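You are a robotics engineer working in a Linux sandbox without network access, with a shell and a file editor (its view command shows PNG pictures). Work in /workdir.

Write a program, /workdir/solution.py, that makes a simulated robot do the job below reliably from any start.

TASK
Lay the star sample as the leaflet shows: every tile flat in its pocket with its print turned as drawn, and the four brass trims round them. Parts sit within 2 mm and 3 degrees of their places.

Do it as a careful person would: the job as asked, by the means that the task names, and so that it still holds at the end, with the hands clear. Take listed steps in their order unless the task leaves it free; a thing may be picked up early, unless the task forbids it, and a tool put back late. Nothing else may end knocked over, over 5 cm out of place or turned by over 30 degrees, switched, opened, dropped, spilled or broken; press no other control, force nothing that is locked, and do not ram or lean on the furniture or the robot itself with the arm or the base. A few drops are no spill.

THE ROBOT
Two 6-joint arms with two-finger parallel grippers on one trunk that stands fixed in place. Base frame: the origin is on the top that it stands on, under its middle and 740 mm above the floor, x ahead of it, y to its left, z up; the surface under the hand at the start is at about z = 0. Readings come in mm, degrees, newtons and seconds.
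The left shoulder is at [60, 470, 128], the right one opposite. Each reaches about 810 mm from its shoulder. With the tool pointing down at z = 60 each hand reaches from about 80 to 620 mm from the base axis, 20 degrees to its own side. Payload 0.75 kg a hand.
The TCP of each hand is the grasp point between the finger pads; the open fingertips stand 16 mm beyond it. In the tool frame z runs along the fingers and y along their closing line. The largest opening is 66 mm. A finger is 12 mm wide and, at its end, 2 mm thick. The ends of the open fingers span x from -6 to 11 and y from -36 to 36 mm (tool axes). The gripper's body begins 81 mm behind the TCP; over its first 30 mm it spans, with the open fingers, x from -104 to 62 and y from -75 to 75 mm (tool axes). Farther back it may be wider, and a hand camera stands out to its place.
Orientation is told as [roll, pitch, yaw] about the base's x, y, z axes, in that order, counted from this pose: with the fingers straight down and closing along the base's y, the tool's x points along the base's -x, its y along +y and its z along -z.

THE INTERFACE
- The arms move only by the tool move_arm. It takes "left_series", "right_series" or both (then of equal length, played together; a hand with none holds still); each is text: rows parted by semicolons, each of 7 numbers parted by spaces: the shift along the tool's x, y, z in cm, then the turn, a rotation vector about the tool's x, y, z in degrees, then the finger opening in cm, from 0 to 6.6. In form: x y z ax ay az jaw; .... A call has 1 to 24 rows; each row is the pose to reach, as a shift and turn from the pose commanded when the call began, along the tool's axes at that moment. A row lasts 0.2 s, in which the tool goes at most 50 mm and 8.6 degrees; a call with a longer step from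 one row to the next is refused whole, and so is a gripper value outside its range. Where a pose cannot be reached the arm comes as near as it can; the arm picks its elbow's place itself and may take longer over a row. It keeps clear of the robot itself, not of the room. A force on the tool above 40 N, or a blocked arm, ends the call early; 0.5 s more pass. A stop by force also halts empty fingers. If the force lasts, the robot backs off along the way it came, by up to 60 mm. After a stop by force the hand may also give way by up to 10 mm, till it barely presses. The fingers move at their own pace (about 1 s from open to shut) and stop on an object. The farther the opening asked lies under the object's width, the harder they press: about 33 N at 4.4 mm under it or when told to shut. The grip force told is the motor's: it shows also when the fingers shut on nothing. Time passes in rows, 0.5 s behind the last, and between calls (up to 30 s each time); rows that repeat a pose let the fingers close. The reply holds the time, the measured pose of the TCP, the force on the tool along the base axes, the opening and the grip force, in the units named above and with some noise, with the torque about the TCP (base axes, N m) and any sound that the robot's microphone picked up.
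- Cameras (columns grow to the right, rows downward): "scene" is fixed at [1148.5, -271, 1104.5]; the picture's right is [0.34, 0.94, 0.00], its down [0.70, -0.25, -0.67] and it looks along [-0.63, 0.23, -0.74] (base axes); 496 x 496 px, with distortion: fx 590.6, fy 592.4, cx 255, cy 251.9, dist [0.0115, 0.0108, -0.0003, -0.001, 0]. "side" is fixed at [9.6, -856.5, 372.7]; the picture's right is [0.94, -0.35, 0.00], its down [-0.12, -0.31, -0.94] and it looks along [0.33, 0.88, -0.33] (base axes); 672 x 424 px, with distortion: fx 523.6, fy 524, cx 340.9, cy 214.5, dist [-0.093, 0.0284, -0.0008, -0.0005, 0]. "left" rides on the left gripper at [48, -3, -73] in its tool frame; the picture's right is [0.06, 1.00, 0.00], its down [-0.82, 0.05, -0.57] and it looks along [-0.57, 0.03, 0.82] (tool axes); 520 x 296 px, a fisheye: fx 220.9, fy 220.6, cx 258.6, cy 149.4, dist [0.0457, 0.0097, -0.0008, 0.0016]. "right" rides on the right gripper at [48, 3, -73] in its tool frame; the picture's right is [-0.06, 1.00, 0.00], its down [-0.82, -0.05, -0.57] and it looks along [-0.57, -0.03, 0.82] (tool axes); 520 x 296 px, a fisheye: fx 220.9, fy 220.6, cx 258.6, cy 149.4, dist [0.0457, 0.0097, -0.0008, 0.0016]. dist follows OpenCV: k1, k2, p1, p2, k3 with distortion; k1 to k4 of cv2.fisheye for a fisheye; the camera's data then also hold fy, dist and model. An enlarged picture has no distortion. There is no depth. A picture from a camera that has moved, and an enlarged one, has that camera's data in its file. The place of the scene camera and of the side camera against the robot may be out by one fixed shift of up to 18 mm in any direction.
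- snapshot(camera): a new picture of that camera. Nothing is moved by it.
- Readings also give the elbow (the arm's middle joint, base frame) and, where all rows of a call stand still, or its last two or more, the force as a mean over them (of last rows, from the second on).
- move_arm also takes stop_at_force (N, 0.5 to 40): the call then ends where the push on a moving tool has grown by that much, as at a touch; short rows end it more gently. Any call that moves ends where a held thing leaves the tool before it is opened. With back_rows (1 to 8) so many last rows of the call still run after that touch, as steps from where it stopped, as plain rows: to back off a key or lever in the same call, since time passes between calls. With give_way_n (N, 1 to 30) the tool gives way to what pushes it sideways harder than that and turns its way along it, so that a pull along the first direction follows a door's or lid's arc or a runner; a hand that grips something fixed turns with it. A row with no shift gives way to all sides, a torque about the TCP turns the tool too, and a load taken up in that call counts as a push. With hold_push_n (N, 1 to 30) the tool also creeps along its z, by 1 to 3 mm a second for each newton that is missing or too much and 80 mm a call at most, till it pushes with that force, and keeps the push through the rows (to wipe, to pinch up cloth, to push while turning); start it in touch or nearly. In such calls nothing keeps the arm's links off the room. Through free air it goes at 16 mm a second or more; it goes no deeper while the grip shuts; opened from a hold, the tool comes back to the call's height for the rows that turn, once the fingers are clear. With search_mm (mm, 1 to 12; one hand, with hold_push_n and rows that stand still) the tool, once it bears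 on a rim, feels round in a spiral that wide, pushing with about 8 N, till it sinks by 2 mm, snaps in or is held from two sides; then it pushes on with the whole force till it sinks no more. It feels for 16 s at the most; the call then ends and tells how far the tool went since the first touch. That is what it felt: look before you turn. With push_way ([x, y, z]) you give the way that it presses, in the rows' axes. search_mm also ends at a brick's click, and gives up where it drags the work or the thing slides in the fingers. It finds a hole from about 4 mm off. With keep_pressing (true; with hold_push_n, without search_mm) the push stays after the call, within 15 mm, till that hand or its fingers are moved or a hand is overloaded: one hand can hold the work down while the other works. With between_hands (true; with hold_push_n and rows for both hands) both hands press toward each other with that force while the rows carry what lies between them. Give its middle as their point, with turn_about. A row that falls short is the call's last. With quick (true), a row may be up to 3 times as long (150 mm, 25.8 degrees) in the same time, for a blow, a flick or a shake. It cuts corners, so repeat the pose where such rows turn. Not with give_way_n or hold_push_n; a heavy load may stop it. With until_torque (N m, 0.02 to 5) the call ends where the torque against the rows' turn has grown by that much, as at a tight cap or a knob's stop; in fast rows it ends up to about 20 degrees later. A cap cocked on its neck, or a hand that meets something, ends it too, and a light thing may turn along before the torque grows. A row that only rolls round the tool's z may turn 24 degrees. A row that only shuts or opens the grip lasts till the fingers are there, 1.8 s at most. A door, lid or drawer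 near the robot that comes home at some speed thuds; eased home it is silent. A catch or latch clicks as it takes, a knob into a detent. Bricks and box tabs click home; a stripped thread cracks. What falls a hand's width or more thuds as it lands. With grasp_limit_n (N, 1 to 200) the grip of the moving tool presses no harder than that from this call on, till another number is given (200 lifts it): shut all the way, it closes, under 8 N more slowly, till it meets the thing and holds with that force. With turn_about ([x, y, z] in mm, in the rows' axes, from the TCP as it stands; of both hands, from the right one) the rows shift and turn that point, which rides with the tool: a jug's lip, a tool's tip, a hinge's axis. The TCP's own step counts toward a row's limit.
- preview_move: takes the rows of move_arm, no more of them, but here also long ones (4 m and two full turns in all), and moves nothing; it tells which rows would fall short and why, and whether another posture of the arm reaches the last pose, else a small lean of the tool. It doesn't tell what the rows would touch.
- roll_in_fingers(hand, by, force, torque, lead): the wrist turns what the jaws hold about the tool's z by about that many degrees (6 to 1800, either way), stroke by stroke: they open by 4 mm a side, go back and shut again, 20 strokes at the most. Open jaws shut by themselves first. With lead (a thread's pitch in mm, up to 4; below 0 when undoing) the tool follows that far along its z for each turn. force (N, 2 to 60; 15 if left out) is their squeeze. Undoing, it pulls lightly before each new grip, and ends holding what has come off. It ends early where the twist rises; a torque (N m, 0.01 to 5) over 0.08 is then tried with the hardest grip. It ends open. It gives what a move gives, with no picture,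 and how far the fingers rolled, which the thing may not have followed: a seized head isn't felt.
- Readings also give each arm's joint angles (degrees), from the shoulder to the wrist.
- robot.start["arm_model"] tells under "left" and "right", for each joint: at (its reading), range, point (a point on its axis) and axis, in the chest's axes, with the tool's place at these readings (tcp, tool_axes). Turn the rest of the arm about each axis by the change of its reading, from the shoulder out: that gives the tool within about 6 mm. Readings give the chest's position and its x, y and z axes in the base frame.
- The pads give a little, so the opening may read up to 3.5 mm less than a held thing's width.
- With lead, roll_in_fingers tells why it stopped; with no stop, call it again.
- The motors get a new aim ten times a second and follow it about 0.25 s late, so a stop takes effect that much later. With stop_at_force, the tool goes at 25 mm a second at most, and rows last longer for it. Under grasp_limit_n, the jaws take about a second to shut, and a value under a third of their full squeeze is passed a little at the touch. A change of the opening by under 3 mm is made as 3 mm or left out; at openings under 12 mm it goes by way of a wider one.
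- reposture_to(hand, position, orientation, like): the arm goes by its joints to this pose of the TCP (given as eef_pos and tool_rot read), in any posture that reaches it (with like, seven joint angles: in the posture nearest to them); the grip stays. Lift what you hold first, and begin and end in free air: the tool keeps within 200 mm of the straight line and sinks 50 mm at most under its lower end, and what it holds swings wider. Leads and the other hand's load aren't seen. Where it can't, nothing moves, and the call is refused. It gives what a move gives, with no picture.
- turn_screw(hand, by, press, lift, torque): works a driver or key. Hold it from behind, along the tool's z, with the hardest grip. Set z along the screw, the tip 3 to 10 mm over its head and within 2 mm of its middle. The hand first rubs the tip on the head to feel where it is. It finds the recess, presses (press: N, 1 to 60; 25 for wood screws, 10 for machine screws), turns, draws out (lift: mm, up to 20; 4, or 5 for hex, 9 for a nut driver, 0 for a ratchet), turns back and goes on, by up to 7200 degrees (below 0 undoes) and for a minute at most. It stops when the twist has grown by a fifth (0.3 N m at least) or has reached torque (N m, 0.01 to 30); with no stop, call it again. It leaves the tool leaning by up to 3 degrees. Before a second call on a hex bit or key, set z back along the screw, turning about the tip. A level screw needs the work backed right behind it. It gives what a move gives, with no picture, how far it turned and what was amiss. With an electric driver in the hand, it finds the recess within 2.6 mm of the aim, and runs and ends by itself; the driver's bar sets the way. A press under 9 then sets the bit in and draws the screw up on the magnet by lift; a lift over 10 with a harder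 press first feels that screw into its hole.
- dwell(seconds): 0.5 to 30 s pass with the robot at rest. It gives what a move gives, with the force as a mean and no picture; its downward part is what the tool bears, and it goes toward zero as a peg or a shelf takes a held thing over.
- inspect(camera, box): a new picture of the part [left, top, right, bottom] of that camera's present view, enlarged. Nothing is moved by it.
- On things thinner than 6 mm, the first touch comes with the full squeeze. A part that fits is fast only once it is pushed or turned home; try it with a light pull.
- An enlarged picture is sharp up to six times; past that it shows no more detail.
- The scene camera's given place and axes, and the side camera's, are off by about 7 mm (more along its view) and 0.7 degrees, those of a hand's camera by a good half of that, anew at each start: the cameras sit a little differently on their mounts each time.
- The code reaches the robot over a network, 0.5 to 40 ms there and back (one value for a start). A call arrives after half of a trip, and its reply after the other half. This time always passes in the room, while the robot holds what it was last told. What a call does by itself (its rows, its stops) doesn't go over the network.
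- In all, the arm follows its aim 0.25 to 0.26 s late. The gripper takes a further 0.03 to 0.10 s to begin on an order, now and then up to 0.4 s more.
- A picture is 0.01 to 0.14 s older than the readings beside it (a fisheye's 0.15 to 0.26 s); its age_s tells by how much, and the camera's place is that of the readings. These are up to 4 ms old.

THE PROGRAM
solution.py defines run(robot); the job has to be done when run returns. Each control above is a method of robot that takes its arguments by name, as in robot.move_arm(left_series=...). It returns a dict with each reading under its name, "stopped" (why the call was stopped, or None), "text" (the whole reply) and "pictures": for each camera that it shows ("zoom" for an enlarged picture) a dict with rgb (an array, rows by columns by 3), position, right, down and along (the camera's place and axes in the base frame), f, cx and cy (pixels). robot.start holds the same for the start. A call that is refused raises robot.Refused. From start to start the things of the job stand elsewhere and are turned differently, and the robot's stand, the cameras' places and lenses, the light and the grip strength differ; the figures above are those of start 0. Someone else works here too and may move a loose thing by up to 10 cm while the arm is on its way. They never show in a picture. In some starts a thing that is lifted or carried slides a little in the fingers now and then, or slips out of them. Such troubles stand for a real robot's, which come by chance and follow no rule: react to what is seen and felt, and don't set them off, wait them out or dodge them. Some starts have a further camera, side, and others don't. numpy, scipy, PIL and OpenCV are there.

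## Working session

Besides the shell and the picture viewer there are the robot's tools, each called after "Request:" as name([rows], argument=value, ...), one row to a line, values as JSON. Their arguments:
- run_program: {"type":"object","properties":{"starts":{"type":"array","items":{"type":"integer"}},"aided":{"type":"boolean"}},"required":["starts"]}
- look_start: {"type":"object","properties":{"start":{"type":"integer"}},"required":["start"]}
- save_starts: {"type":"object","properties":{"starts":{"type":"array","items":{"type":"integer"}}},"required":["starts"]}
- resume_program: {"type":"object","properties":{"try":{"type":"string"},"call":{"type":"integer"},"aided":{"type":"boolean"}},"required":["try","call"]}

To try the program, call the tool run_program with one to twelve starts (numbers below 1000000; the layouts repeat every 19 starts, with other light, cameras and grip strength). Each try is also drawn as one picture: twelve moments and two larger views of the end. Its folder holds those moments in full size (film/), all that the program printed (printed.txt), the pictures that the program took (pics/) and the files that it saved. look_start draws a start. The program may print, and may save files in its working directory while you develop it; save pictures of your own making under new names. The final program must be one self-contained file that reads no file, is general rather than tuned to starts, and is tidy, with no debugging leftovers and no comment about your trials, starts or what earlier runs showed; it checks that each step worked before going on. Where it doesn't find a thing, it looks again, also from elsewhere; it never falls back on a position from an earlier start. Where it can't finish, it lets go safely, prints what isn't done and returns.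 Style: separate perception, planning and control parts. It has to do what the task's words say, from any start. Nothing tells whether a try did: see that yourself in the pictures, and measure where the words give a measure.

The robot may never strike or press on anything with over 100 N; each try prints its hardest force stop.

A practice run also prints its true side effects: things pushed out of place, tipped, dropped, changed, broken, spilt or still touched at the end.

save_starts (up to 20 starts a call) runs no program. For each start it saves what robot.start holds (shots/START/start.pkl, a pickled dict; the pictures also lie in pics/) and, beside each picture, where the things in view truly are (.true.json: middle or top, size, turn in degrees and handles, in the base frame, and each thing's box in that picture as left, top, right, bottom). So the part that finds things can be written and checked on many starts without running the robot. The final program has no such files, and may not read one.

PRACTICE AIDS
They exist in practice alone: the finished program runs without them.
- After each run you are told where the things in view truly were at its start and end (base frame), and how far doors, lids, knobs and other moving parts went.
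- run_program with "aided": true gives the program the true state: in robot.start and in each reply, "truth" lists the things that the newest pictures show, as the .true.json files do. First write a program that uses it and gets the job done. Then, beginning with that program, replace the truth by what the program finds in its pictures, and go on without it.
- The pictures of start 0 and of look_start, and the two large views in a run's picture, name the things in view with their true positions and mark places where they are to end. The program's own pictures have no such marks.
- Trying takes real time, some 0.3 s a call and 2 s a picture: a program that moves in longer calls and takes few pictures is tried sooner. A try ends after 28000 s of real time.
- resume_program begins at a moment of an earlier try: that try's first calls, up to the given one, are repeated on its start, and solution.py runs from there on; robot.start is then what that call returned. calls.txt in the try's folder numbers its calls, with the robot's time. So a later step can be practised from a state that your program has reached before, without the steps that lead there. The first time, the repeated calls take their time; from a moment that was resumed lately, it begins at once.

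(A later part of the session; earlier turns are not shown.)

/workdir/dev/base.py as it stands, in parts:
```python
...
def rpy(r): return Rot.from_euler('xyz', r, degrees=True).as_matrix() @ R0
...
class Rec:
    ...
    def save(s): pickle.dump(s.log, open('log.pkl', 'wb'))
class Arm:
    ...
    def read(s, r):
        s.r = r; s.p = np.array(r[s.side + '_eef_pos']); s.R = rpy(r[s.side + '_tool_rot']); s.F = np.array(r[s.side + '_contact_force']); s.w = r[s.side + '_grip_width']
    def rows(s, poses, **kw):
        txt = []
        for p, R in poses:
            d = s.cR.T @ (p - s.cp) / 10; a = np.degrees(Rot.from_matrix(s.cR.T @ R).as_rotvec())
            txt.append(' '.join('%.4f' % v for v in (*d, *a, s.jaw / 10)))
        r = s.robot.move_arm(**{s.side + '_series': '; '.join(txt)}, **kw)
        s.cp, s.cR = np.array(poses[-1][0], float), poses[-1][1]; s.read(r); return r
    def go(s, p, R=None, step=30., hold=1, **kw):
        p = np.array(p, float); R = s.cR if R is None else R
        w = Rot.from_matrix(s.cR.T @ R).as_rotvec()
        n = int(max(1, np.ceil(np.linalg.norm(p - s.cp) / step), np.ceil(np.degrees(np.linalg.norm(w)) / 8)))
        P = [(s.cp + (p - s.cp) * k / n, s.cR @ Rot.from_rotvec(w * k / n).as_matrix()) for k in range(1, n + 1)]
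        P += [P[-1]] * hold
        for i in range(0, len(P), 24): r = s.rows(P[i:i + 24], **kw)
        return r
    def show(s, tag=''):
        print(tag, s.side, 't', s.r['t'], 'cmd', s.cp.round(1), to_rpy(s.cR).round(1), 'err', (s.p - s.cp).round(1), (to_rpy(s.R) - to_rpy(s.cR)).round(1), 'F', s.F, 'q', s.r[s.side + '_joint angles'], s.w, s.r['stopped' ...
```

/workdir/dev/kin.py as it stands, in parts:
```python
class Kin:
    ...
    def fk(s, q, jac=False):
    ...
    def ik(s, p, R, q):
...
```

```bash
cd /workdir; cat > dev/e2.py <<'EOF'
def run(robot):
    np.set_printoptions(precision=2, suppress=True, linewidth=200)
    rb = Rec(robot); t0 = time.time()
    L, R = Arm(rb, 'left'), Arm(rb, 'right'); K = Kin(robot.start, 'left')
    rng = np.random.default_rng(0)
    db = np.array([0.35, 0.35, -0.8, 0.4, 0.4, 0.5])
    def qof(a): return K.ik(a.p, a.R, np.array(a.r['left_joint angles'])[K.USED])
    def pic(a, tag, box=[110, 0, 410, 296]):
        rb.tag = tag; rb.inspect(camera=a.side, box=box); rb.tag = None
    try:
        R.go([300, -330, 200], rpy([0, 0, 0]))
        V = {'A': (1, 2.0, 0.3), 'B': (2, 2.0, 0.3), 'C': (1, 4.0, 0.0), 'D': (1, 2.5, 1.0), 'E': (2, 1.3, 0.6), 'F': (1, 1.4, 0.6)}
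        for rep in range(8):
            for name, (half, a0, a1) in V.items():
                p = np.array([320, 30, 70]) + rng.uniform(-1, 1, 3) * [15, 15, 8]; Rt = rpy([0, 0, rng.uniform(-5, 5)])
                L.go(p, Rt, hold=0)
                q = K.ik(p, Rt, qof(L)); n = 22 // half
                P = []
                for k in range(n):
                    P += [K.fk(q + db * (a0 + (a1 - a0) * k / (n - 1)) * (-1) ** k)] * half
                P += [(p, Rt)] * 2
                L.rows(P)
                print(name, 'dq', qof(L) - q, 'err', L.p - p, L.F, L.r['t'])
                if name in 'CB': pic(L, 'dither')
        print(time.time() - t0)
        L.go([300, 60, 50], rpy([0, 0, 0])); L.show()
        pic(L, 'grid'); pic(L, 'close', [230, 10, 290, 70]); pic(L, 'close', [230, 70, 290, 130]); pic(L, 'close', [300, 10, 380, 90]); pic(L, 'tips', [170, 90, 230, 150]); pic(L, 'tips', [310, 90, 370, 150])
        L.go([290, 110, 50], rpy([0, 0, 0])); L.show()
        pic(L, 'grid'); pic(L, 'close', [230, 10, 310, 90])
        L.go([250, 110, 50], rpy([0, 0, 0])); L.show()
        pic(L, 'grid'); pic(L, 'close', [230, 0, 310, 80])
    finally:
        rb.save()
EOF
cat dev/base.py dev/kin.py dev/e2.py > solution.py
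```

```text
(no output)
```

Request:
run_program(starts=[0])

```text
start 0: the program ran to its end; ended at 297 s after 126 calls; force stops 0; side effects: none; picture: runs/005_start0/film.png
truly, at the start (base frame, mm): tile setting grid middle [318.0, 17.0, 10.0], turned -90.0 degrees; point tile middle [237.0, 222.0, 18.0], turned 179.0 degrees; point tile middle [309.0, 221.0, 18.0], turned 0.0 degrees; point tile middle [381.0, 219.0, 18.0], turned 176.0 degrees; corner tile middle [453.0, 218.0, 18.0], turned 1.0 degrees; point tile middle [238.0, 300.0, 18.0], turned -91.0 degrees; centre tile middle [310.0, 299.0, 18.0], turned 91.0 degrees; centre tile middle [382.0, 297.0, 18.0], turned -177.0 degrees; centre tile middle [454.0, 296.0, 18.0], turned 87.0 degrees; point tile middle [232.0, -167.0, 18.0], turned -30.0 degrees; point tile middle [304.0, -192.0, 18.0], turned 89.0 degrees; corner tile middle [376.0, -192.0, 18.0], turned 178.0 degrees; corner tile middle [448.0, -192.0, 18.0], turned 92.0 degrees; centre tile middle [232.0, -270.0, 18.0], turned 177.0 degrees; point tile middle [304.0, -270.0, 18.0], turned 180.0 degrees; corner tile middle [376.0, -270.0, 18.0], turned 87.0 degrees
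truly, at the end (base frame, mm): tile setting grid middle [318.0, 17.0, 10.0], turned -90.0 degrees; point tile middle [237.0, 222.0, 18.0], turned 179.0 degrees; point tile middle [309.0, 221.0, 18.0], turned 0.0 degrees; point tile middle [381.0, 219.0, 18.0], turned 176.0 degrees; corner tile middle [453.0, 218.0, 18.0], turned 1.0 degrees; point tile middle [238.0, 300.0, 18.0], turned -91.0 degrees; centre tile middle [310.0, 299.0, 18.0], turned 91.0 degrees; centre tile middle [382.0, 297.0, 18.0], turned -177.0 degrees; centre tile middle [454.0, 296.0, 18.0], turned 87.0 degrees; point tile middle [232.0, -167.0, 18.0], turned -30.0 degrees; point tile middle [304.0, -192.0, 18.0], turned 89.0 degrees; corner tile middle [376.0, -192.0, 18.0], turned 178.0 degrees; corner tile middle [448.0, -192.0, 18.0], turned 92.0 degrees; centre tile middle [232.0, -270.0, 18.0], turned 177.0 degrees; point tile middle [304.0, -270.0, 18.0], turned 180.0 degrees; corner tile middle [376.0, -270.0, 18.0], turned 87.0 degrees
 0.1 ] err [-0.6  -0.87 -0.23] [ 1.8 -3.5  0.8] 160.0
C dq [ 0.13  0.21  0.01 -0.36  0.06  0.22] err [-0.18  0.43 -1.88] [ 1.5 -0.9  0.2] 166.0
D dq [ 0.09  0.41  0.02 -0.35  0.07  0.1 ] err [-0.02  0.84 -3.63] [ 0.5 -2.1 -0.4] 172.3
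E dq [-0.01 -0.14  0.66 -0.07 -0.21 -0.02] err [-0.78  1.92 -2.13] [ 0.4  0.6 -0.2] 178.3
F dq [ 0.1  -0.19  0.04 -0.17  0.03 -0.04] err [-0.37 -0.08  1.54] [-0.1 -0.2  0.7] 184.3
A dq [ 0.02  0.56  0.12 -0.22  0.12  0.14] err [-0.23  1.59 -5.56] [-1.6  2.2 -1.7] 190.3
B dq [ 0.09  0.12  0.24 -0.1   0.17  0.05] err [-1.27  1.35 -2.31] [-0.9  0.  -0.1] 196.4
C dq [-0.1   0.26 -0.22 -0.19  0.09  0.1 ] err [ 1.56  0.35 -1.18] [ 1.  -0.8  0.1] 202.4
D dq [ 0.01  0.05 -0.13  0.12  0.27 -0.05] err [-0.59  0.09  0.19] [-0.8  2.2 -0.5] 208.5
E dq [-0.02  0.43 -0.07 -0.08  0.31  0.1 ] err [-0.24  1.2  -3.45] [ 1.  -1.2  0.4] 214.5
F dq [ 0.08  0.58 -0.02 -0.09  0.1   0.05] err [-0.78  0.48 -5.07] [-1.2  0.2 -0.6] 220.5
A dq [ 0.08  0.61  0.06 -0.06  0.09 -0.03] err [-1.1   0.9  -5.59] [ 1.3 -1.6 -1.1] 226.6
B dq [ 0.11  0.17  0.27 -0.07  0.22  0.28] err [-1.86  1.61 -2.86] [-0.4 -0.1 -1.1] 232.7
C dq [ 0.12  0.33  0.16 -0.15  0.    0.04] err [-1.06  0.72 -3.68] [ 0.8 -2.1 -0.3] 238.7
D dq [-0.02  0.14 -0.19  0.02  0.19 -0.11] err [ 0.09 -0.   -0.34] [-1.2  0.6 -0.5] 244.9
E dq [ 0.11  0.35 -0.1  -0.08  0.15  0.07] err [-0.82  0.01 -2.62] [ 0.1 -1.2 -1.1] 251.2
F dq [ 0.17 -0.15  0.11  0.    0.04  0.24] err [-1.57 -0.37  0.78] [-2.4  3.5 -0.2] 257.2
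A dq [ 0.14  0.42  0.32 -0.09 -0.34 -0.09] err [-1.24  0.18 -5.41] [ 0.8 -1.1 -0.3] 263.2
B dq [ 0.08  0.51  0.23 -0.18 -0.16  0.09] err [-0.58  0.82 -5.78] [ 1.9 -3.1  0.8] 269.2
C dq [ 0.12  0.2  -0.09 -0.02  0.33  0.15] err [-1.34  0.25 -1.31] [-1.3  1.6 -1.1] 275.3
D dq [-0.01  0.02  0.25  0.04 -0.13 -0.02] err [-0.42  0.59 -1.46] [-1.8  1.8 -0.4] 281.3
E dq [-0.06  0.21 -0.11 -0.    0.13 -0.16] err [ 0.36  0.39 -1.33] [ 0.  -1.2 -0.4] 287.3
F dq [ 0.14  0.75 -0.03 -0.1   0.04  0.01] err [-1.24  0.25 -6.51] [-0.5  0.2 -1. ] 293.4
238.3255910873413
 left t 294.5 cmd [300.  60.  50.] [0. 0. 0.] err [ 3.3  0.3 -7.9] [0.6 0.3 0.2] F [ 2.8 -4.6 -0.9] q [59.3, 30.2, 0.0, 82.5, 0.0, 68.1, 59.4] 65.9 
 left t 295.7 cmd [290. 110.  50.] [0. 0. 0.] err [-0.3 -3.  -2.9] [0.5 0.2 0.1] F [ 1.9 -5.4 -1.5] q [57.7, 21.5, 0.0, 96.0, 0.0, 63.0, 57.7] 65.9 
 left t 296.8 cmd [250. 110.  50.] [0. 0. 0.] err [ 2.3 -2.  -2.1] [0.4 0.2 0. ] F [ 2.7 -4.3 -1.7] q [62.0, 18.1, 0.0, 101.2, 0.0, 61.1, 62.0] 65.9
```

```bash
cd /workdir; grep dq runs/005_start0/printed.txt | sort -s -k1,1 | cut -c1-85; python3 -c "
import cv2, numpy as np, glob
fs=sorted(glob.glob('runs/005_start0/pics/*_zoom.png'))[-10:]
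print(fs)
ims=[cv2.imread(fs[i]) for i in (1,2,3,4,5,9)]
cv2.imwrite('view/a.png',np.vstack([np.hstack(ims[r*3:r*3+3]) for r in range(2)]))
"
```

```text
A dq [ 0.1   0.06 -0.14 -0.06  0.16 -0.05] err [-0.61 -0.39  0.14] [-1.2  3.1 -1.1] 9
A dq [ 0.09  0.39  0.15 -0.08  0.09  0.1 ] err [-1.16  0.89 -4.26] [ 0.1 -0.4 -1.3] 4
A dq [ 0.1   0.52 -0.21 -0.19  0.16 -0.04] err [-0.22 -0.08 -3.49] [ 0.9 -2.1 -0.1] 8
A dq [ 0.13  0.48  0.08 -0.1  -0.03  0.01] err [-1.11  0.26 -4.6 ] [ 0.3 -0.5 -1.5] 1
A dq [ 0.19  0.35  0.35 -0.14  0.02  0.21] err [-2.06  1.22 -4.74] [-1.1  0.3 -2.2] 1
A dq [ 0.02  0.56  0.12 -0.22  0.12  0.14] err [-0.23  1.59 -5.56] [-1.6  2.2 -1.7] 1
A dq [ 0.08  0.61  0.06 -0.06  0.09 -0.03] err [-1.1   0.9  -5.59] [ 1.3 -1.6 -1.1] 2
A dq [ 0.14  0.42  0.32 -0.09 -0.34 -0.09] err [-1.24  0.18 -5.41] [ 0.8 -1.1 -0.3] 2
B dq [ 0.04  0.35  0.14 -0.13  0.13  0.07] err [-0.7   1.32 -3.81] [ 0.   0.1 -0.9] 1
B dq [ 0.13  0.26  0.03 -0.13  0.09  0.27] err [-0.97  0.29 -2.52] [-0.3  0.8  0.2] 5
B dq [-0.03 -0.09 -0.21 -0.08  0.25 -0.02] err [0.61 0.14 1.92] [-0.3  1.9  0.2] 87.6
B dq [ 0.06  0.44 -0.09 -0.05  0.09 -0.03] err [-0.51  0.05 -3.38] [ 2.8 -4.3 -0.5] 1
B dq [ 0.19  0.12 -0.16 -0.23  0.05  0.1 ] err [-0.6  -0.87 -0.23] [ 1.8 -3.5  0.8] 1
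B dq [ 0.09  0.12  0.24 -0.1   0.17  0.05] err [-1.27  1.35 -2.31] [-0.9  0.  -0.1] 1
B dq [ 0.11  0.17  0.27 -0.07  0.22  0.28] err [-1.86  1.61 -2.86] [-0.4 -0.1 -1.1] 2
B dq [ 0.08  0.51  0.23 -0.18 -0.16  0.09] err [-0.58  0.82 -5.78] [ 1.9 -3.1  0.8] 2
C dq [ 0.02  0.39 -0.31 -0.08  0.36  0.01] err [-0.01  0.15 -1.85] [-1.5  2.7 -0.6] 2
C dq [-0.04 -0.08 -0.14 -0.09  0.17 -0.02] err [0.65 0.16 1.39] [-2.1  2.1  0.5] 57.2
C dq [-0.01  0.68 -0.11 -0.11  0.09  0.1 ] err [ 0.09  0.71 -5.39] [ 1.2 -1.6 -1.6] 9
C dq [ 0.18 -0.18 -0.09  0.04  0.4  -0.09] err [-1.93 -0.22  2.03] [-1.3  1.6  0.6] 1
C dq [ 0.13  0.21  0.01 -0.36  0.06  0.22] err [-0.18  0.43 -1.88] [ 1.5 -0.9  0.2] 1
C dq [-0.1   0.26 -0.22 -0.19  0.09  0.1 ] err [ 1.56  0.35 -1.18] [ 1.  -0.8  0.1] 2
C dq [ 0.12  0.33  0.16 -0.15  0.    0.04] err [-1.06  0.72 -3.68] [ 0.8 -2.1 -0.3] 2
C dq [ 0.12  0.2  -0.09 -0.02  0.33  0.15] err [-1.34  0.25 -1.31] [-1.3  1.6 -1.1] 2
D dq [-0.06  0.28  0.22 -0.06  0.3  -0.21] err [-0.52  2.39 -3.67] [-0.1  0.6 -1. ] 2
D dq [ 0.12  0.03 -0.22 -0.06  0.27  0.15] err [-0.68 -0.48  0.86] [-1.9  0.5  0.3] 6
D dq [ 0.07  0.03  0.66 -0.1  -0.52 -0.11] err [-0.94  1.04 -3.65] [ 0.5 -1.1 -1. ] 9
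D dq [ 0.04  0.65  0.12  0.    0.13 -0.09] err [-1.14  1.27 -6.28] [ 0.7 -1.  -1.9] 1
D dq [ 0.09  0.41  0.02 -0.35  0.07  0.1 ] err [-0.02  0.84 -3.63] [ 0.5 -2.1 -0.4] 1
D dq [ 0.01  0.05 -0.13  0.12  0.27 -0.05] err [-0.59  0.09  0.19] [-0.8  2.2 -0.5] 2
D dq [-0.02  0.14 -0.19  0.02  0.19 -0.11] err [ 0.09 -0.   -0.34] [-1.2  0.6 -0.5] 2
D dq [-0.01  0.02  0.25  0.04 -0.13 -0.02] err [-0.42  0.59 -1.46] [-1.8  1.8 -0.4] 2
E dq [ 0.17  0.21 -0.55 -0.14  0.37  0.37] err [-0.3  -1.44  0.9 ] [ 0.4 -0.4 -0.4] 3
E dq [ 0.08  0.03  0.12 -0.08  0.16  0.01] err [-0.95  0.74 -0.91] [-0.2 -0.8  1.1] 6
E dq [ 0.09  0.39  0.37  0.01 -0.32 -0.04] err [-1.26  0.64 -5.29] [ 1.9 -2.6 -0.6] 1
E dq [ 0.09  0.64 -0.08 -0.31  0.08  0.09] err [-0.05  0.53 -5.14] [ 2.4 -3.6  0.1] 1
E dq [-0.01 -0.14  0.66 -0.07 -0.21 -0.02] err [-0.78  1.92 -2.13] [ 0.4  0.6 -0.2] 1
E dq [-0.02  0.43 -0.07 -0.08  0.31  0.1 ] err [-0.24  1.2  -3.45] [ 1.  -1.2  0.4] 2
E dq [ 0.11  0.35 -0.1  -0.08  0.15  0.07] err [-0.82  0.01 -2.62] [ 0.1 -1.2 -1.1] 2
E dq [-0.06  0.21 -0.11 -0.    0.13 -0.16] err [ 0.36  0.39 -1.33] [ 0.  -1.2 -0.4] 2
F dq [ 0.06  0.7   0.37 -0.05 -0.31  0.09] err [-0.95  1.07 -8.13] [ 2.2 -4.  -0.9] 3
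F dq [ 0.12  0.6   0.08 -0.04 -0.01  0.1 ] err [-1.35  0.39 -5.63] [ 0.8 -1.5 -2.2] 7
F dq [ 0.08 -0.16  0.39 -0.05 -0.36  0.02] err [-0.65  0.04 -0.57] [-0.2  2.2  0. ] 1
F dq [ 0.    0.56  0.21 -0.13 -0.27  0.06] err [ 0.06  0.69 -5.9 ] [ 2.4 -4.  -0.3] 1
F dq [ 0.1  -0.19  0.04 -0.17  0.03 -0.04] err [-0.37 -0.08  1.54] [-0.1 -0.2  0.7] 1
F dq [ 0.08  0.58 -0.02 -0.09  0.1   0.05] err [-0.78  0.48 -5.07] [-1.2  0.2 -0.6] 2
F dq [ 0.17 -0.15  0.11  0.    0.04  0.24] err [-1.57 -0.37  0.78] [-2.4  3.5 -0.2] 2
F dq [ 0.14  0.75 -0.03 -0.1   0.04  0.01] err [-1.24  0.25 -6.51] [-0.5  0.2 -1. ] 2
['runs/005_start0/pics/148_zoom.png', 'runs/005_start0/pics/149_zoom.png', 'runs/005_start0/pics/150_zoom.png', 'runs/005_start0/pics/151_zoom.png', 'runs/005_start0/pics/152_zoom.png', 'runs/005_start0/pics/153_zoom.png', 'runs/005_start0/pics/155_zoom.png', 'runs/005_start0/pics/156_zoom.png', 'runs/005_start0/pics/158_zoom.png', 'runs/005_start0/pics/159_zoom.png']
```

View /workdir/view/a.png

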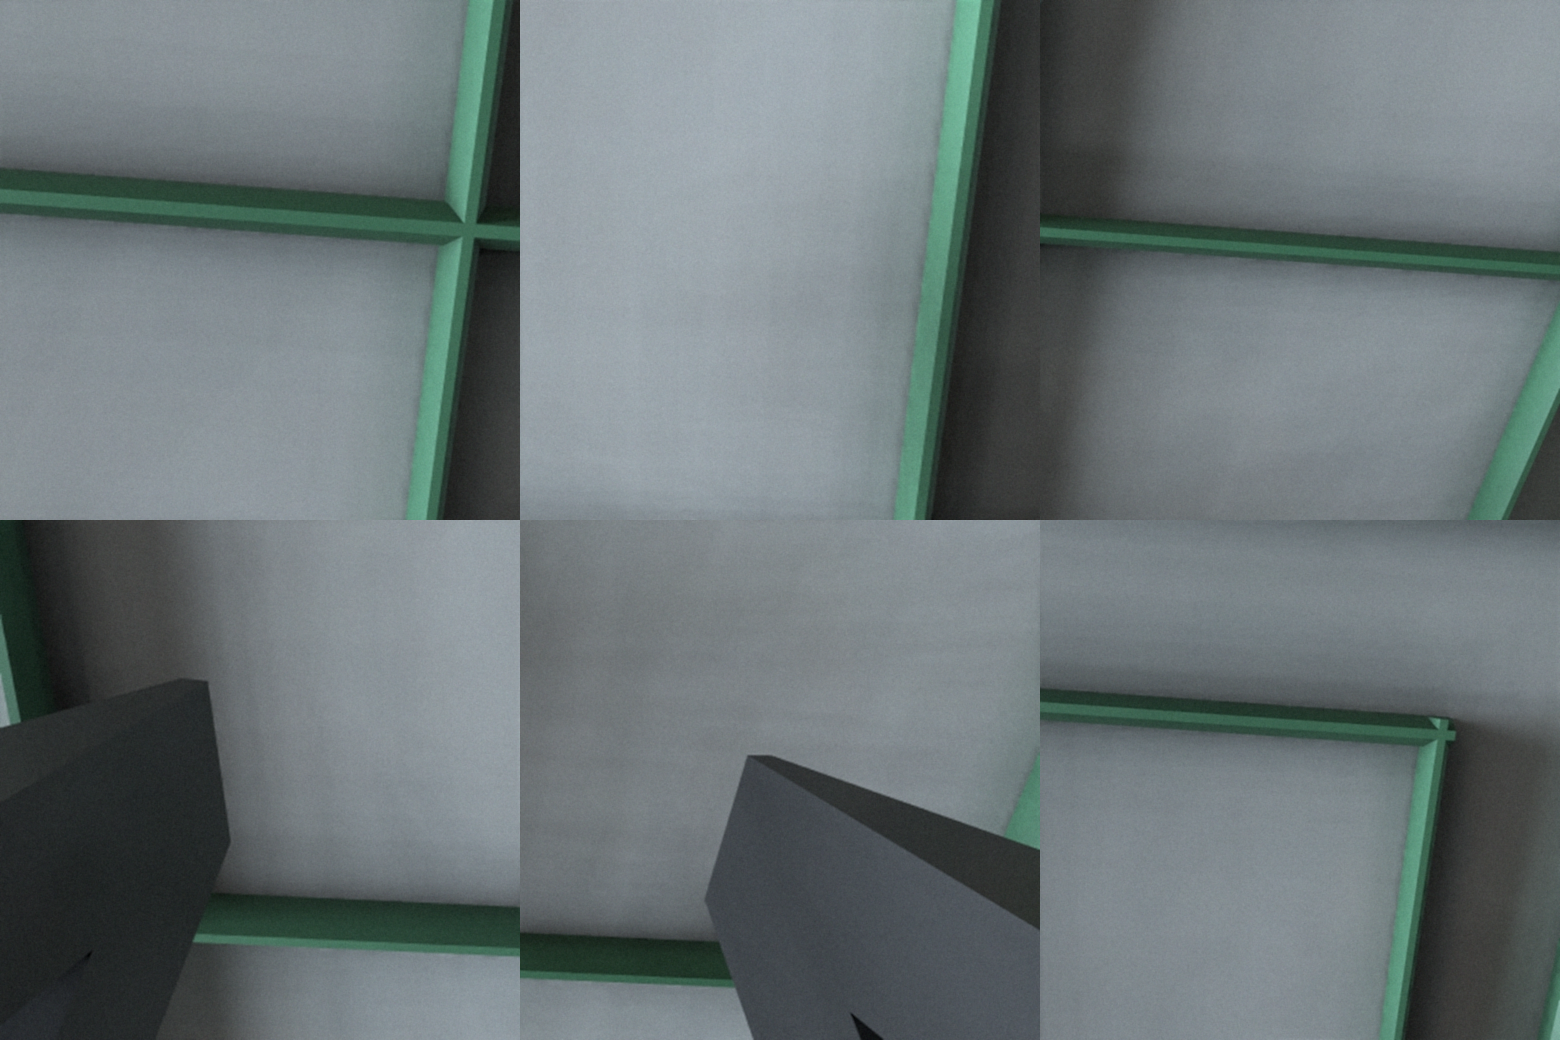

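```bash
cd /workdir; cat > dev/e3.py <<'EOF'
def run(robot):
    np.set_printoptions(precision=2, suppress=True, linewidth=200)
    rb = Rec(robot); t0 = time.time()
    L, R = Arm(rb, 'left'), Arm(rb, 'right'); K = Kin(robot.start, 'left')
    rng = np.random.default_rng(0)
    sg = np.array([1, 1, 1, 1, -1, 1.])
    def qof(a): return K.ik(a.p, a.R, np.array(a.r['left_joint angles'])[K.USED])
    def pic(a, tag, box=[110, 0, 410, 296]):
        rb.tag = tag; rb.inspect(camera=a.side, box=box); rb.tag = None
    try:
        R.go([300, -330, 200], rpy([0, 0, 0]))
        L.go([320, 30, 90], rpy([0, 0, 0])); q0 = K.ik(L.cp, L.cR, qof(L))
        c = 0
        for d, n in ((0.15, 12), (-0.15, 24), (0.15, 16)):
            for k in range(n):
                c += d; L.rows([K.fk(q0 + c * sg)])
                print('S %.2f' % c, (qof(L) - q0) * sg, L.F)
                if k % 4 == 3: pic(L, 'stair')
        V = {'A': [-2, -2, -1, 0], 'B': [-2, -2, -1.6, -1.2, -.8, -.4, 0], 'C': [-2, -2, 0], 'D': [2, 2, 1, 0], 'E': [-2, -2, -1.5, -1, -.7, -.5, -.35, -.2, -.1, -.05, 0]}
        for rep in range(6):
            for name, prof in V.items():
                p = np.array([320, 30, 80]) + rng.uniform(-1, 1, 3) * [5, 5, 3]; Rt = rpy([0, 0, rng.uniform(-3, 3)])
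                q = K.ik(p, Rt, qof(L))
                L.go(*K.fk(q + sg * prof[0]), hold=0)
                L.rows([K.fk(q + sg * a) for a in prof])
                a = (qof(L) - q) * sg
                rb.dwell(seconds=1.0); L.read(rb.log[-1][2])
                print(name, 'dq', a, 'creep', (qof(L) - q) * sg - a, 'err', L.p - p)
                if name in 'AD': pic(L, 'app' + name)
    finally:
        rb.save()
EOF
cat dev/base.py dev/kin.py dev/e3.py > solution.py
```

```text
(no output)
```

Request:
run_program(starts=[0])

```text
start 0: the program ran to its end; ended at 165 s after 169 calls; force stops 0; side effects: none; picture: runs/006_start0/film.png
truly, at the start (base frame, mm): tile setting grid middle [318.0, 17.0, 10.0], turned -90.0 degrees; point tile middle [237.0, 222.0, 18.0], turned 179.0 degrees; point tile middle [309.0, 221.0, 18.0], turned 0.0 degrees; point tile middle [381.0, 219.0, 18.0], turned 176.0 degrees; corner tile middle [453.0, 218.0, 18.0], turned 1.0 degrees; point tile middle [238.0, 300.0, 18.0], turned -91.0 degrees; centre tile middle [310.0, 299.0, 18.0], turned 91.0 degrees; centre tile middle [382.0, 297.0, 18.0], turned -177.0 degrees; centre tile middle [454.0, 296.0, 18.0], turned 87.0 degrees; point tile middle [232.0, -167.0, 18.0], turned -30.0 degrees; point tile middle [304.0, -192.0, 18.0], turned 89.0 degrees; corner tile middle [376.0, -192.0, 18.0], turned 178.0 degrees; corner tile middle [448.0, -192.0, 18.0], turned 92.0 degrees; centre tile middle [232.0, -270.0, 18.0], turned 177.0 degrees; point tile middle [304.0, -270.0, 18.0], turned 180.0 degrees; corner tile middle [376.0, -270.0, 18.0], turned 87.0 degrees
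truly, at the end (base frame, mm): tile setting grid middle [318.0, 17.0, 10.0], turned -90.0 degrees; point tile middle [237.0, 222.0, 18.0], turned 179.0 degrees; point tile middle [309.0, 221.0, 18.0], turned 0.0 degrees; point tile middle [381.0, 219.0, 18.0], turned 176.0 degrees; corner tile middle [453.0, 218.0, 18.0], turned 1.0 degrees; point tile middle [238.0, 300.0, 18.0], turned -91.0 degrees; centre tile middle [310.0, 299.0, 18.0], turned 91.0 degrees; centre tile middle [382.0, 297.0, 18.0], turned -177.0 degrees; centre tile middle [454.0, 296.0, 18.0], turned 87.0 degrees; point tile middle [232.0, -167.0, 18.0], turned -30.0 degrees; point tile middle [304.0, -192.0, 18.0], turned 89.0 degrees; corner tile middle [376.0, -192.0, 18.0], turned 178.0 degrees; corner tile middle [448.0, -192.0, 18.0], turned 92.0 degrees; centre tile middle [232.0, -270.0, 18.0], turned 177.0 degrees; point tile middle [304.0, -270.0, 18.0], turned 180.0 degrees; corner tile middle [376.0, -270.0, 18.0], turned 87.0 degrees
 -1.2  -0.25 -0.91 -0.3 ] creep [ 0.04  0.04  0.09 -0.    0.13  0.04] err [ 3.34 -1.    9.37]
D dq [-0.05  0.81  0.84  0.15  0.15  0.04] creep [-0.02 -0.08 -0.03  0.05 -0.03 -0.13] err [ -2.05   3.49 -10.45]
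E dq [-0.31 -0.4  -0.49 -0.13 -0.34 -0.43] creep [ 0.01  0.    0.06 -0.    0.06  0.01] err [3.34 0.51 5.8 ]
A dq [-0.02 -0.6   0.13 -0.39  0.24 -0.07] creep [ 0.02  0.2  -0.04  0.15 -0.17 -0.01] err [0.78 0.28 3.13]
B dq [-0.42 -0.44 -0.46 -0.04 -0.18 -0.45] creep [ 0.01 -0.02  0.12 -0.    0.09  0.01] err [4.08 0.5  5.84]
C dq [ 0.07 -0.88  0.17 -0.28  0.17 -0.21] creep [ 0.05 -0.01  0.24 -0.06  0.14  0.06] err [0.06 0.17 5.78]
D dq [-0.1   1.04  0.61 -0.03  0.12  0.1 ] creep [-0.07  0.   -0.16  0.05 -0.07 -0.08] err [ -0.26   3.21 -11.62]
E dq [-0.41 -0.33 -0.5  -0.4  -0.33 -0.34] creep [ 0.02 -0.01  0.07 -0.    0.06  0.02] err [4.8  1.34 5.22]
A dq [-0.36 -0.54 -0.02 -0.17  0.35 -0.51] creep [ 0.05  0.    0.29 -0.05  0.2   0.16] err [3.65 0.81 3.46]
B dq [-0.3  -0.56  0.03 -0.25  0.29 -0.4 ] creep [ 0.04  0.06  0.16 -0.01  0.    0.05] err [3.01 1.18 3.4 ]
C dq [ 0.3  -0.12 -0.3  -0.49  0.4   0.03] creep [ 0.02 -0.04  0.14 -0.    0.1   0.02] err [ 0.25 -2.85  2.23]
D dq [ 0.12  1.17  0.55 -0.12  0.16  0.49] creep [-0.02 -0.06 -0.16  0.05 -0.13 -0.03] err [ -2.     2.05 -11.8 ]
E dq [-0.29 -0.43 -0.36 -0.47 -0.38 -0.36] creep [ 0.02  0.02  0.02 -0.    0.04  0.02] err [3.8  1.55 5.31]
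A dq [ 0.04 -0.4  -0.99 -0.47 -0.79 -0.19] creep [-0.03  0.03  0.05  0.09  0.03 -0.05] err [ 2.02 -0.97  8.22]
B dq [-0.23 -0.87  0.09 -0.25  0.04 -0.47] creep [ 0.    0.06  0.03  0.04 -0.05 -0.01] err [2.35 1.36 6.53]
C dq [-0.16 -1.14  0.34 -0.21  0.1  -0.23] creep [0.05 0.12 0.07 0.04 0.05 0.14] err [1.05 1.31 6.94]
D dq [ 0.46  0.88  0.65 -0.19  0.05  0.75] creep [ 0.03 -0.1   0.03 -0.04  0.07  0.04] err [ -4.75   1.26 -10.29]
E dq [-0.36 -0.46  0.01 -0.34  0.2  -0.22] creep [ 0.01  0.06 -0.04  0.03 -0.34  0.  ] err [3.51 2.17 3.66]
A dq [-0.17 -0.69 -0.38 -0.48 -0.26 -0.13] creep [ 0.01  0.15 -0.03  0.04 -0.02  0.2 ] err [3.2  0.38 6.99]
B dq [-0.29 -0.43 -0.47 -0.3  -0.18 -0.31] creep [ 0.04  0.06 -0.03 -0.05 -0.06  0.05] err [3.84 0.21 5.84]
C dq [-0.25 -0.49 -0.09 -0.31  0.22 -0.65] creep [ 0.09 -0.04  0.2  -0.01  0.16  0.39] err [2.79 0.18 4.11]
D dq [ 0.27  1.27  0.26  0.09 -0.13  0.57] creep [-0.03 -0.06 -0.06 -0.   -0.11 -0.03] err [ -3.59   1.24 -11.95]
E dq [-0.4  -0.67 -0.16 -0.08 -0.05 -0.49] creep [ 0.02 -0.01  0.09 -0.    0.08  0.02] err [3.71 1.14 6.45]
```

```bash
cd /workdir; d=$(ls -d runs/*_start0 | tail -1); grep '^S' $d/printed.txt | cut -c1-50; grep dq $d/printed.txt | sort -s -k1,1
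```

```text
S 0.15 [ 0.02 -0.22 -0.11 -0.    0.26  0.02] [-0.3
S 0.30 [ 0.2  -0.19  0.14 -0.06  0.44  0.21] [ 0.6
S 0.45 [0.24 0.06 0.43 0.21 0.25 0.3 ] [-2.   3.  
S 0.60 [0.45 0.16 0.4  0.23 0.55 0.4 ] [-0.4  0.5 
S 0.75 [0.67 0.18 0.57 0.33 0.91 0.61] [ 1.7 -0.9 
S 0.90 [0.72 0.52 0.58 0.48 0.71 0.62] [-0.4  2.4 
S 1.05 [0.86 0.65 0.52 0.48 0.79 0.66] [0.3 1.7 1.
S 1.20 [1.1  0.93 0.93 0.78 0.97 1.34] [-1.6  2.2 
S 1.35 [1.16 1.   1.27 0.98 1.51 1.45] [ 1.7 -2.3 
S 1.50 [1.31 1.11 1.38 1.06 1.46 1.58] [-1.9  3.7 
S 1.65 [1.37 1.19 1.34 1.39 1.67 1.56] [ 1.1 -0.5 
S 1.80 [1.53 1.2  1.57 1.39 1.92 1.72] [ 0.7 -1.4 
S 1.65 [1.58 1.32 1.63 1.61 1.64 1.82] [ 0.8 -1.4 
S 1.50 [1.56 1.32 1.64 1.6  1.42 1.8 ] [-1.9  3.4 
S 1.35 [1.56 1.34 1.34 1.63 1.02 1.79] [-3.4  5.  
S 1.20 [1.42 1.32 1.31 1.44 1.05 1.2 ] [-3.1  2.8 
S 1.05 [1.42 1.38 1.11 0.94 1.05 1.21] [ 0.1 -1.2 
S 0.90 [1.21 1.31 1.17 0.98 0.91 1.09] [-1.5  1.8 
S 0.75 [0.9  1.26 0.99 0.92 0.58 0.8 ] [-0.8  1.6 
S 0.60 [0.87 1.32 0.83 0.86 0.39 0.68] [-0.4 -0.3 
S 0.45 [0.7  1.2  0.9  0.52 0.77 0.59] [ 2.3 -5.1 
S 0.30 [0.55 1.02 0.97 0.46 0.57 0.45] [-0.4 -2.1 
S 0.15 [0.48 0.98 0.9  0.14 0.52 0.34] [ 0.1 -0.1 
S -0.00 [ 0.3   0.98  0.59  0.12 -0.01  0.17] [-0.
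S -0.15 [ 0.04  0.89  0.19 -0.06 -0.39 -0.05] [-0.
S -0.30 [-0.11  0.75 -0.04 -0.15 -0.72 -0.18] [ 0.
S -0.45 [-0.21  0.4   0.06 -0.47 -0.31 -0.23] [ 1.
S -0.60 [-0.43  0.31  0.01 -0.44 -0.59 -0.45] [-0.
S -0.75 [-0.48  0.28 -0.48 -0.7  -0.95 -0.55] [-1.
S -0.90 [-0.68  0.22 -0.94 -0.79 -1.42 -0.64] [-1.
S -1.05 [-0.78 -0.13 -0.95 -1.02 -0.82 -0.71] [ 3.
S -1.20 [-1.   -0.23 -0.93 -1.04 -1.12 -1.03] [ 2.
S -1.35 [-1.   -0.65 -0.97 -1.31 -1.06 -0.99] [ 2.
S -1.50 [-1.16 -0.65 -1.03 -1.3  -1.46 -1.15] [ 0.
S -1.65 [-1.23 -0.78 -0.91 -1.52 -1.46 -1.28] [ 1.
S -1.80 [-1.37 -0.84 -0.98 -1.66 -1.61 -1.4 ] [-0.
S -1.65 [-1.36 -0.88 -1.06 -1.73 -1.46 -1.38] [ 1.
S -1.50 [-1.36 -0.91 -1.06 -1.71 -1.27 -1.39] [ 2.
S -1.35 [-1.34 -0.92 -1.06 -1.57 -1.25 -1.39] [-0.
S -1.20 [-1.34 -0.95 -0.99 -1.52 -0.77 -1.4 ] [ 2.
S -1.05 [-1.18 -0.95 -1.02 -1.49 -0.93 -1.25] [ 2.
S -0.90 [-1.09 -0.95 -0.97 -1.17 -1.32 -1.2 ] [-1.
S -0.75 [-0.94 -0.96 -0.99 -1.15 -1.13 -1.06] [-0.
S -0.60 [-0.78 -0.88 -1.03 -0.91 -0.89 -0.94] [-0.
S -0.45 [-0.78 -0.94 -0.82 -0.81 -0.58 -0.85] [ 1.
S -0.30 [-0.61 -0.88 -0.41 -0.78 -0.24 -0.68] [ 0.
S -0.15 [-0.51 -0.5  -0.29 -0.47 -0.4  -0.63] [-1.
S 0.00 [-0.39 -0.38 -0.43 -0.16 -0.48 -0.47] [-1.8
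S 0.15 [-0.13 -0.42 -0.12 -0.14  0.02 -0.2 ] [ 1.3
S 0.30 [ 0.07 -0.36  0.14 -0.04  0.5  -0.03] [ 0.7
S 0.45 [ 0.07 -0.03  0.11  0.24  0.29 -0.07] [-0.6
S 0.60 [0.3  0.01 0.2  0.21 0.55 0.06] [ 1.  -0.6 
A dq [-0.14 -0.24 -0.95 -0.34 -0.61 -0.18] creep [ 0.   -0.01  0.11 -0.    0.1   0.  ] err [ 3.23 -0.7   6.55]
A dq [-0.13 -0.43 -0.37 -0.2  -0.12 -0.18] creep [ 0.01  0.05  0.04  0.04 -0.04  0.01] err [ 2.02 -0.24  5.08]
A dq [-0.02 -0.6   0.13 -0.39  0.24 -0.07] creep [ 0.02  0.2  -0.04  0.15 -0.17 -0.01] err [0.78 0.28 3.13]
A dq [-0.36 -0.54 -0.02 -0.17  0.35 -0.51] creep [ 0.05  0.    0.29 -0.05  0.2   0.16] err [3.65 0.81 3.46]
A dq [ 0.04 -0.4  -0.99 -0.47 -0.79 -0.19] creep [-0.03  0.03  0.05  0.09  0.03 -0.05] err [ 2.02 -0.97  8.22]
A dq [-0.17 -0.69 -0.38 -0.48 -0.26 -0.13] creep [ 0.01  0.15 -0.03  0.04 -0.02  0.2 ] err [3.2  0.38 6.99]
B dq [-0.46 -0.22 -0.77 -0.13 -0.22 -0.71] creep [-0.01  0.03  0.02  0.09  0.   -0.03] err [ 5.17 -0.13  5.56]
B dq [-0.25 -0.18 -1.08 -0.35 -0.63 -0.47] creep [-0.02  0.03  0.02  0.09  0.01 -0.03] err [ 4.15 -0.64  6.82]
B dq [-0.42 -0.44 -0.46 -0.04 -0.18 -0.45] creep [ 0.01 -0.02  0.12 -0.    0.09  0.01] err [4.08 0.5  5.84]
B dq [-0.3  -0.56  0.03 -0.25  0.29 -0.4 ] creep [ 0.04  0.06  0.16 -0.01  0.    0.05] err [3.01 1.18 3.4 ]
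B dq [-0.23 -0.87  0.09 -0.25  0.04 -0.47] creep [ 0.    0.06  0.03  0.04 -0.05 -0.01] err [2.35 1.36 6.53]
B dq [-0.29 -0.43 -0.47 -0.3  -0.18 -0.31] creep [ 0.04  0.06 -0.03 -0.05 -0.06  0.05] err [3.84 0.21 5.84]
C dq [-0.21 -0.82  0.11 -0.25  0.18 -0.27] creep [ 0.03 -0.01  0.21  0.08  0.14  0.01] err [1.96 0.85 5.7 ]
C dq [-0.21 -0.45 -1.2  -0.25 -0.91 -0.3 ] creep [ 0.04  0.04  0.09 -0.    0.13  0.04] err [ 3.34 -1.    9.37]
C dq [ 0.07 -0.88  0.17 -0.28  0.17 -0.21] creep [ 0.05 -0.01  0.24 -0.06  0.14  0.06] err [0.06 0.17 5.78]
C dq [ 0.3  -0.12 -0.3  -0.49  0.4   0.03] creep [ 0.02 -0.04  0.14 -0.    0.1   0.02] err [ 0.25 -2.85  2.23]
C dq [-0.16 -1.14  0.34 -0.21  0.1  -0.23] creep [0.05 0.12 0.07 0.04 0.05 0.14] err [1.05 1.31 6.94]
C dq [-0.25 -0.49 -0.09 -0.31  0.22 -0.65] creep [ 0.09 -0.04  0.2  -0.01  0.16  0.39] err [2.79 0.18 4.11]
D dq [0.2  0.94 0.75 0.12 0.2  0.22] creep [-0.02 -0.05 -0.05  0.05 -0.02 -0.13] err [ -3.67   1.76 -11.58]
D dq [-0.05  0.81  0.84  0.15  0.15  0.04] creep [-0.02 -0.08 -0.03  0.05 -0.03 -0.13] err [ -2.05   3.49 -10.45]
D dq [-0.1   1.04  0.61 -0.03  0.12  0.1 ] creep [-0.07  0.   -0.16  0.05 -0.07 -0.08] err [ -0.26   3.21 -11.62]
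D dq [ 0.12  1.17  0.55 -0.12  0.16  0.49] creep [-0.02 -0.06 -0.16  0.05 -0.13 -0.03] err [ -2.     2.05 -11.8 ]
D dq [ 0.46  0.88  0.65 -0.19  0.05  0.75] creep [ 0.03 -0.1   0.03 -0.04  0.07  0.04] err [ -4.75   1.26 -10.29]
D dq [ 0.27  1.27  0.26  0.09 -0.13  0.57] creep [-0.03 -0.06 -0.06 -0.   -0.11 -0.03] err [ -3.59   1.24 -11.95]
E dq [-0.4  -0.44 -0.29 -0.22 -0.12 -0.5 ] creep [-0.01  0.04  0.02  0.09 -0.   -0.03] err [4.17 1.19 5.  ]
E dq [-0.31 -0.4  -0.49 -0.13 -0.34 -0.43] creep [ 0.01  0.    0.06 -0.    0.06  0.01] err [3.34 0.51 5.8 ]
E dq [-0.41 -0.33 -0.5  -0.4  -0.33 -0.34] creep [ 0.02 -0.01  0.07 -0.    0.06  0.02] err [4.8  1.34 5.22]
E dq [-0.29 -0.43 -0.36 -0.47 -0.38 -0.36] creep [ 0.02  0.02  0.02 -0.    0.04  0.02] err [3.8  1.55 5.31]
E dq [-0.36 -0.46  0.01 -0.34  0.2  -0.22] creep [ 0.01  0.06 -0.04  0.03 -0.34  0.  ] err [3.51 2.17 3.66]
E dq [-0.4  -0.67 -0.16 -0.08 -0.05 -0.49] creep [ 0.02 -0.01  0.09 -0.    0.08  0.02] err [3.71 1.14 6.45]
```

```bash
cd /workdir/dev; cat > an1.py <<'EOF'
from lib0 import *
import sys
np.set_printoptions(precision=2,suppress=True,linewidth=200)
log=pickle.load(open('../runs/006_start0/log.pkl','rb'))
K=Kin(log[0][2],'left')
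cp=np.array(log[0][2]['left_eef_pos']);cR=rpy(log[0][2]['left_tool_rot'])
D=[];T=[];E=[]
for name,kw,r,tag in log:
    if name=='move_arm' and 'left_series' in kw:
        v=np.array(kw['left_series'].split(';')[-1].split(),float)
        cp=cp+cR@v[:3]*10; cR=cR@Rot.from_rotvec(np.radians(v[3:6])).as_matrix()
    if (name=='move_arm' and 'left_series' in kw) or name=='dwell':
        q=np.array(r['left_joint angles'])[K.USED]
        q2=K.ik(np.array(r['left_eef_pos']),rpy(r['left_tool_rot']),q)
        qc=K.ik(cp,cR,q)
        J=K.fk(q2,True)[2]
        F=np.array(r.get('left_mean force',r['left_contact_force']))
        tau=J[:3].T@F*180/np.pi/1000+J[3:].T@np.array(r['left_moment'])
        D.append(q2-qc);T.append(tau);E.append(name)
        if name=='dwell' and len(D)<90: print(q2-qc,tau,q-q2)
        if 5<len(D)<12 or 28<len(D)<46: print('   ',q2-qc,tau,q-q2)
D=np.array(D);T=np.array(T);m=np.array(E)=='dwell'
for j in range(6):
    A=np.c_[T[m,j],np.ones(m.sum())];c=np.linalg.lstsq(A,D[m,j],rcond=None)[0]
    print(j,c,np.std(D[m,j]),np.std(D[m,j]-A@c))
print([r for n,k,r,t in log if n=='dwell'][0]['text'])
EOF
python3 an1.py
```

```text
    [-0.08 -0.57 -0.18 -0.42 -0.16 -0.14] [-0.46 -0.68 -0.75 -0.22 -0.27 -0.07] [ 0.01 -0.01 -0.06 -0.07 -0.   -0.07]
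    [-0.18 -0.38 -0.32 -0.42  0.19 -0.28] [-0.33 -0.17  0.41 -0.24  0.39 -0.1 ] [-0.03  0.05 -0.07  0.08  0.    0.02]
    [-0.19 -0.4  -0.53 -0.57  0.26 -0.39] [-0.49 -0.5   0.05 -0.24  0.32 -0.07] [ 0.02  0.02 -0.01  0.08 -0.02 -0.03]
    [-0.1  -0.27 -0.27 -0.42  0.23  0.14] [ 0.21 -0.41  0.38  0.02  0.5  -0.04] [-0.02  0.04 -0.02 -0.03 -0.04 -0.  ]
    [-0.19 -0.35 -0.08 -0.37 -0.16  0.1 ] [-0.16 -0.88 -1.15 -0.06 -0.52 -0.03] [-0.08 -0.03  0.04  0.08  0.   -0.11]
    [-0.19 -0.39 -0.12 -0.44  0.04  0.08] [ 0.01 -0.02  0.92 -0.06  0.73 -0.07] [-0.03 -0.04  0.04 -0.    0.05 -0.04]
    [ 0.17  0.91  0.61  0.16 -0.01  0.15] [ 0.42  1.11  0.53  0.27 -0.13  0.05] [ 0.01 -0.04  0.01 -0.01 -0.   -0.01]
    [0.27 1.03 0.27 0.05 0.2  0.2 ] [0.18 0.81 0.72 0.13 0.18 0.04] [-0.04 -0.01 -0.01 -0.04 -0.06  0.09]
    [ 0.22  1.12 -0.04  0.11  0.52  0.26] [0.46 0.92 0.87 0.28 0.26 0.11] [-0.04  0.05 -0.05  0.04 -0.03 -0.02]
    [ 0.27  0.92  0.1   0.03 -0.23  0.34] [ 0.04 -0.18 -1.63  0.07 -1.3   0.09] [-0.04 -0.   -0.04 -0.02 -0.03 -0.06]
    [ 0.2   0.97  0.27  0.16 -0.08  0.17] [-0.22  0.58 -0.48 -0.04 -0.73  0.07] [-0.01 -0.   -0.05 -0.    0.07  0.06]
    [ 0.35  0.7   0.38  0.04 -0.29  0.36] [ 0.4   0.05 -1.34  0.19 -1.22  0.03] [-0.01  0.02 -0.02 -0.03 -0.07  0.03]
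    [ 0.34  0.85  0.47  0.2  -0.04  0.35] [ 0.28  1.21  0.32  0.16 -0.34  0.05] [ 0.04 -0.09  0.04 -0.04 -0.08 -0.02]
    [ 0.42  0.87  0.74  0.13 -0.19  0.37] [-0.19  0.74 -0.03 -0.01 -0.38  0.07] [ 0.01  0.05 -0.08 -0.02  0.03  0.02]
    [ 0.43  0.96  0.82  0.14 -0.19  0.4 ] [-0.03  1.15  0.67  0.04 -0.04  0.05] [ 0.05  0.01 -0.01 -0.08 -0.02 -0.06]
    [ 0.29  0.77  0.59 -0.08 -0.19  0.27] [ 0.59  0.07 -1.03  0.25 -0.88  0.02] [ 0.04 -0.05  0.07 -0.02 -0.07 -0.08]
    [ 0.14  0.59  0.44 -0.21 -0.23  0.11] [ 0.28  0.53 -0.75  0.08 -0.86 -0.  ] [ 0.04 -0.02 -0.03 -0.04 -0.08 -0.07]
    [ 0.01  0.43  0.29 -0.22 -0.1  -0.04] [-0.09  1.04  0.99 -0.03  0.28 -0.01] [ 0.02 -0.01 -0.03  0.02 -0.06 -0.07]
    [-0.14  0.25  0.21 -0.32 -0.43 -0.2 ] [ 0.3  -0.58 -1.41  0.04 -0.97 -0.04] [ 0.02  0.02 -0.09 -0.02  0.02 -0.07]
    [-0.13  0.1   0.03 -0.44 -0.12 -0.2 ] [-0.21 -0.43 -0.96 -0.17 -0.58 -0.08] [-0.03  0.02  0.03  0.05 -0.04 -0.01]
    [-0.19 -0.05 -0.07 -0.27  0.42 -0.3 ] [-0.19  0.24  1.02 -0.12  0.76 -0.03] [-0.03  0.02 -0.02  0.03 -0.03  0.04]
    [-0.19 -0.21 -0.24 -0.4   0.38 -0.31] [ 0.15 -0.73 -0.26  0.    0.16 -0.07] [ 0.02  0.03 -0.1   0.01  0.06 -0.01]
    [-0.18 -0.28 -0.43 -0.31  0.29 -0.34] [ 0.37 -0.18 -0.    0.1   0.1  -0.02] [-0.04 -0.05  0.04 -0.03 -0.1  -0.03]
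[-0.14 -0.25 -0.84 -0.34  0.51 -0.17] [-0.01 -0.72 -0.52 -0.07 -0.03 -0.07] [ 0.02  0.06 -0.11 -0.    0.1   0.01]
[-0.47 -0.19 -0.75 -0.04  0.22 -0.74] [-0.11 -0.84 -0.6  -0.11 -0.06 -0.08] [-0.01 -0.03 -0.08 -0.   -0.    0.04]
[-0.18 -0.83  0.32 -0.16 -0.33 -0.26] [-0.08 -0.89 -0.7  -0.11 -0.1  -0.05] [-0.05  0.01 -0.1  -0.08 -0.01  0.07]
[ 0.19  0.89  0.71  0.17 -0.18  0.09] [ 0.07  1.22  0.6   0.06 -0.12  0.06] [-0.03  0.   -0.04 -0.11 -0.    0.07]
[-0.42 -0.4  -0.27 -0.13  0.13 -0.53] [-0.06 -0.53 -0.09 -0.08  0.21 -0.05] [-0.03  0.04 -0.05 -0.11  0.03  0.  ]
[-0.12 -0.38 -0.33 -0.16  0.16 -0.18] [-0.17 -0.81 -0.56 -0.15 -0.06 -0.07] [ 0.04 -0.04  0.01  0.01 -0.06 -0.04]
[-0.26 -0.15 -1.06 -0.26  0.62 -0.5 ] [-0.09 -0.63 -0.45 -0.12 -0.05 -0.06] [-0.01 -0.03 -0.06  0.01  0.05  0.  ]
[-0.17 -0.41 -1.11 -0.25  0.78 -0.26] [-0.12 -0.83 -0.6  -0.12 -0.09 -0.06] [ 0.02  0.07 -0.06  0.01  0.01  0.02]
[-0.08  0.72  0.81  0.2  -0.12 -0.09] [-0.02  1.1   0.42  0.07 -0.21  0.07] [ 0.03  0.03 -0.08 -0.04  0.01  0.04]
[-0.3  -0.4  -0.43 -0.13  0.29 -0.42] [-0.19 -0.35  0.09 -0.14  0.21  0.01] [-0.   -0.   -0.03 -0.01 -0.04  0.03]
[-0.   -0.4   0.09 -0.24 -0.07 -0.08] [-0.01 -0.01  0.83 -0.06  0.68 -0.06] [ 0.05  0.04 -0.06 -0.1   0.08  0.06]
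[-0.41 -0.46 -0.34 -0.04  0.08 -0.44] [-0.1  -0.7  -0.46 -0.09 -0.02 -0.03] [ 0.01 -0.04  0.02 -0.    0.02  0.06]
0 [ 1.92 -0.03] 0.22940898228944304 0.17149590097602768
1 [0.73 0.01] 0.6120313588403816 0.25425246041355176
2 [ 0.47 -0.04] 0.5185934522708979 0.4568098164831068
3 [ 1.09 -0.13] 0.17359007456265785 0.1490137635827404
4 [0.15 0.06] 0.3349110752405689 0.33318475110870327
5 [ 4.14 -0.04] 0.32191854253952856 0.24231090408365968
t: 45.2
left_eef_pos: [324.6, 27.0, 83.8]
left_tool_rot: [-0.3, -0.6, -3.0]
left_contact_force: [0.3, -0.3, 2.1]
left_mean force: [0.45, -0.45, 1.52]
left_moment: [0.09, 0.03, -0.07]
left_grip_width: 65.9
left_grasp_force: 0.1
left_joint angles: [59.3, 34.7, 0.0, 66.3, -0.3, 78.5, 56.3]
left_elbow: [172.1, 281.0, 341.1]
right_eef_pos: [298.7, -330.1, 199.3]
right_tool_rot: [0.4, 0.1, 0.0]
right_contact_force: [0.5, 0.8, -0.1]
right_mean force: [-0.17, 0.46, 0.1]
right_moment: [-0.03, 0.01, -0.04]
right_grip_width: 65.9
right_grasp_force: 0.1
right_joint angles: [30.1, -15.3, 0.0, 111.9, 0.4, 83.4, 30.0]
right_elbow: [41.0, -480.9, 433.2]
chest position: [0.0, 0.0, 128.0]
chest axes: [[1.0, 0.0, 0.0], [0.0, 1.0, 0.0], [0.0, 0.0, 1.0]]
```

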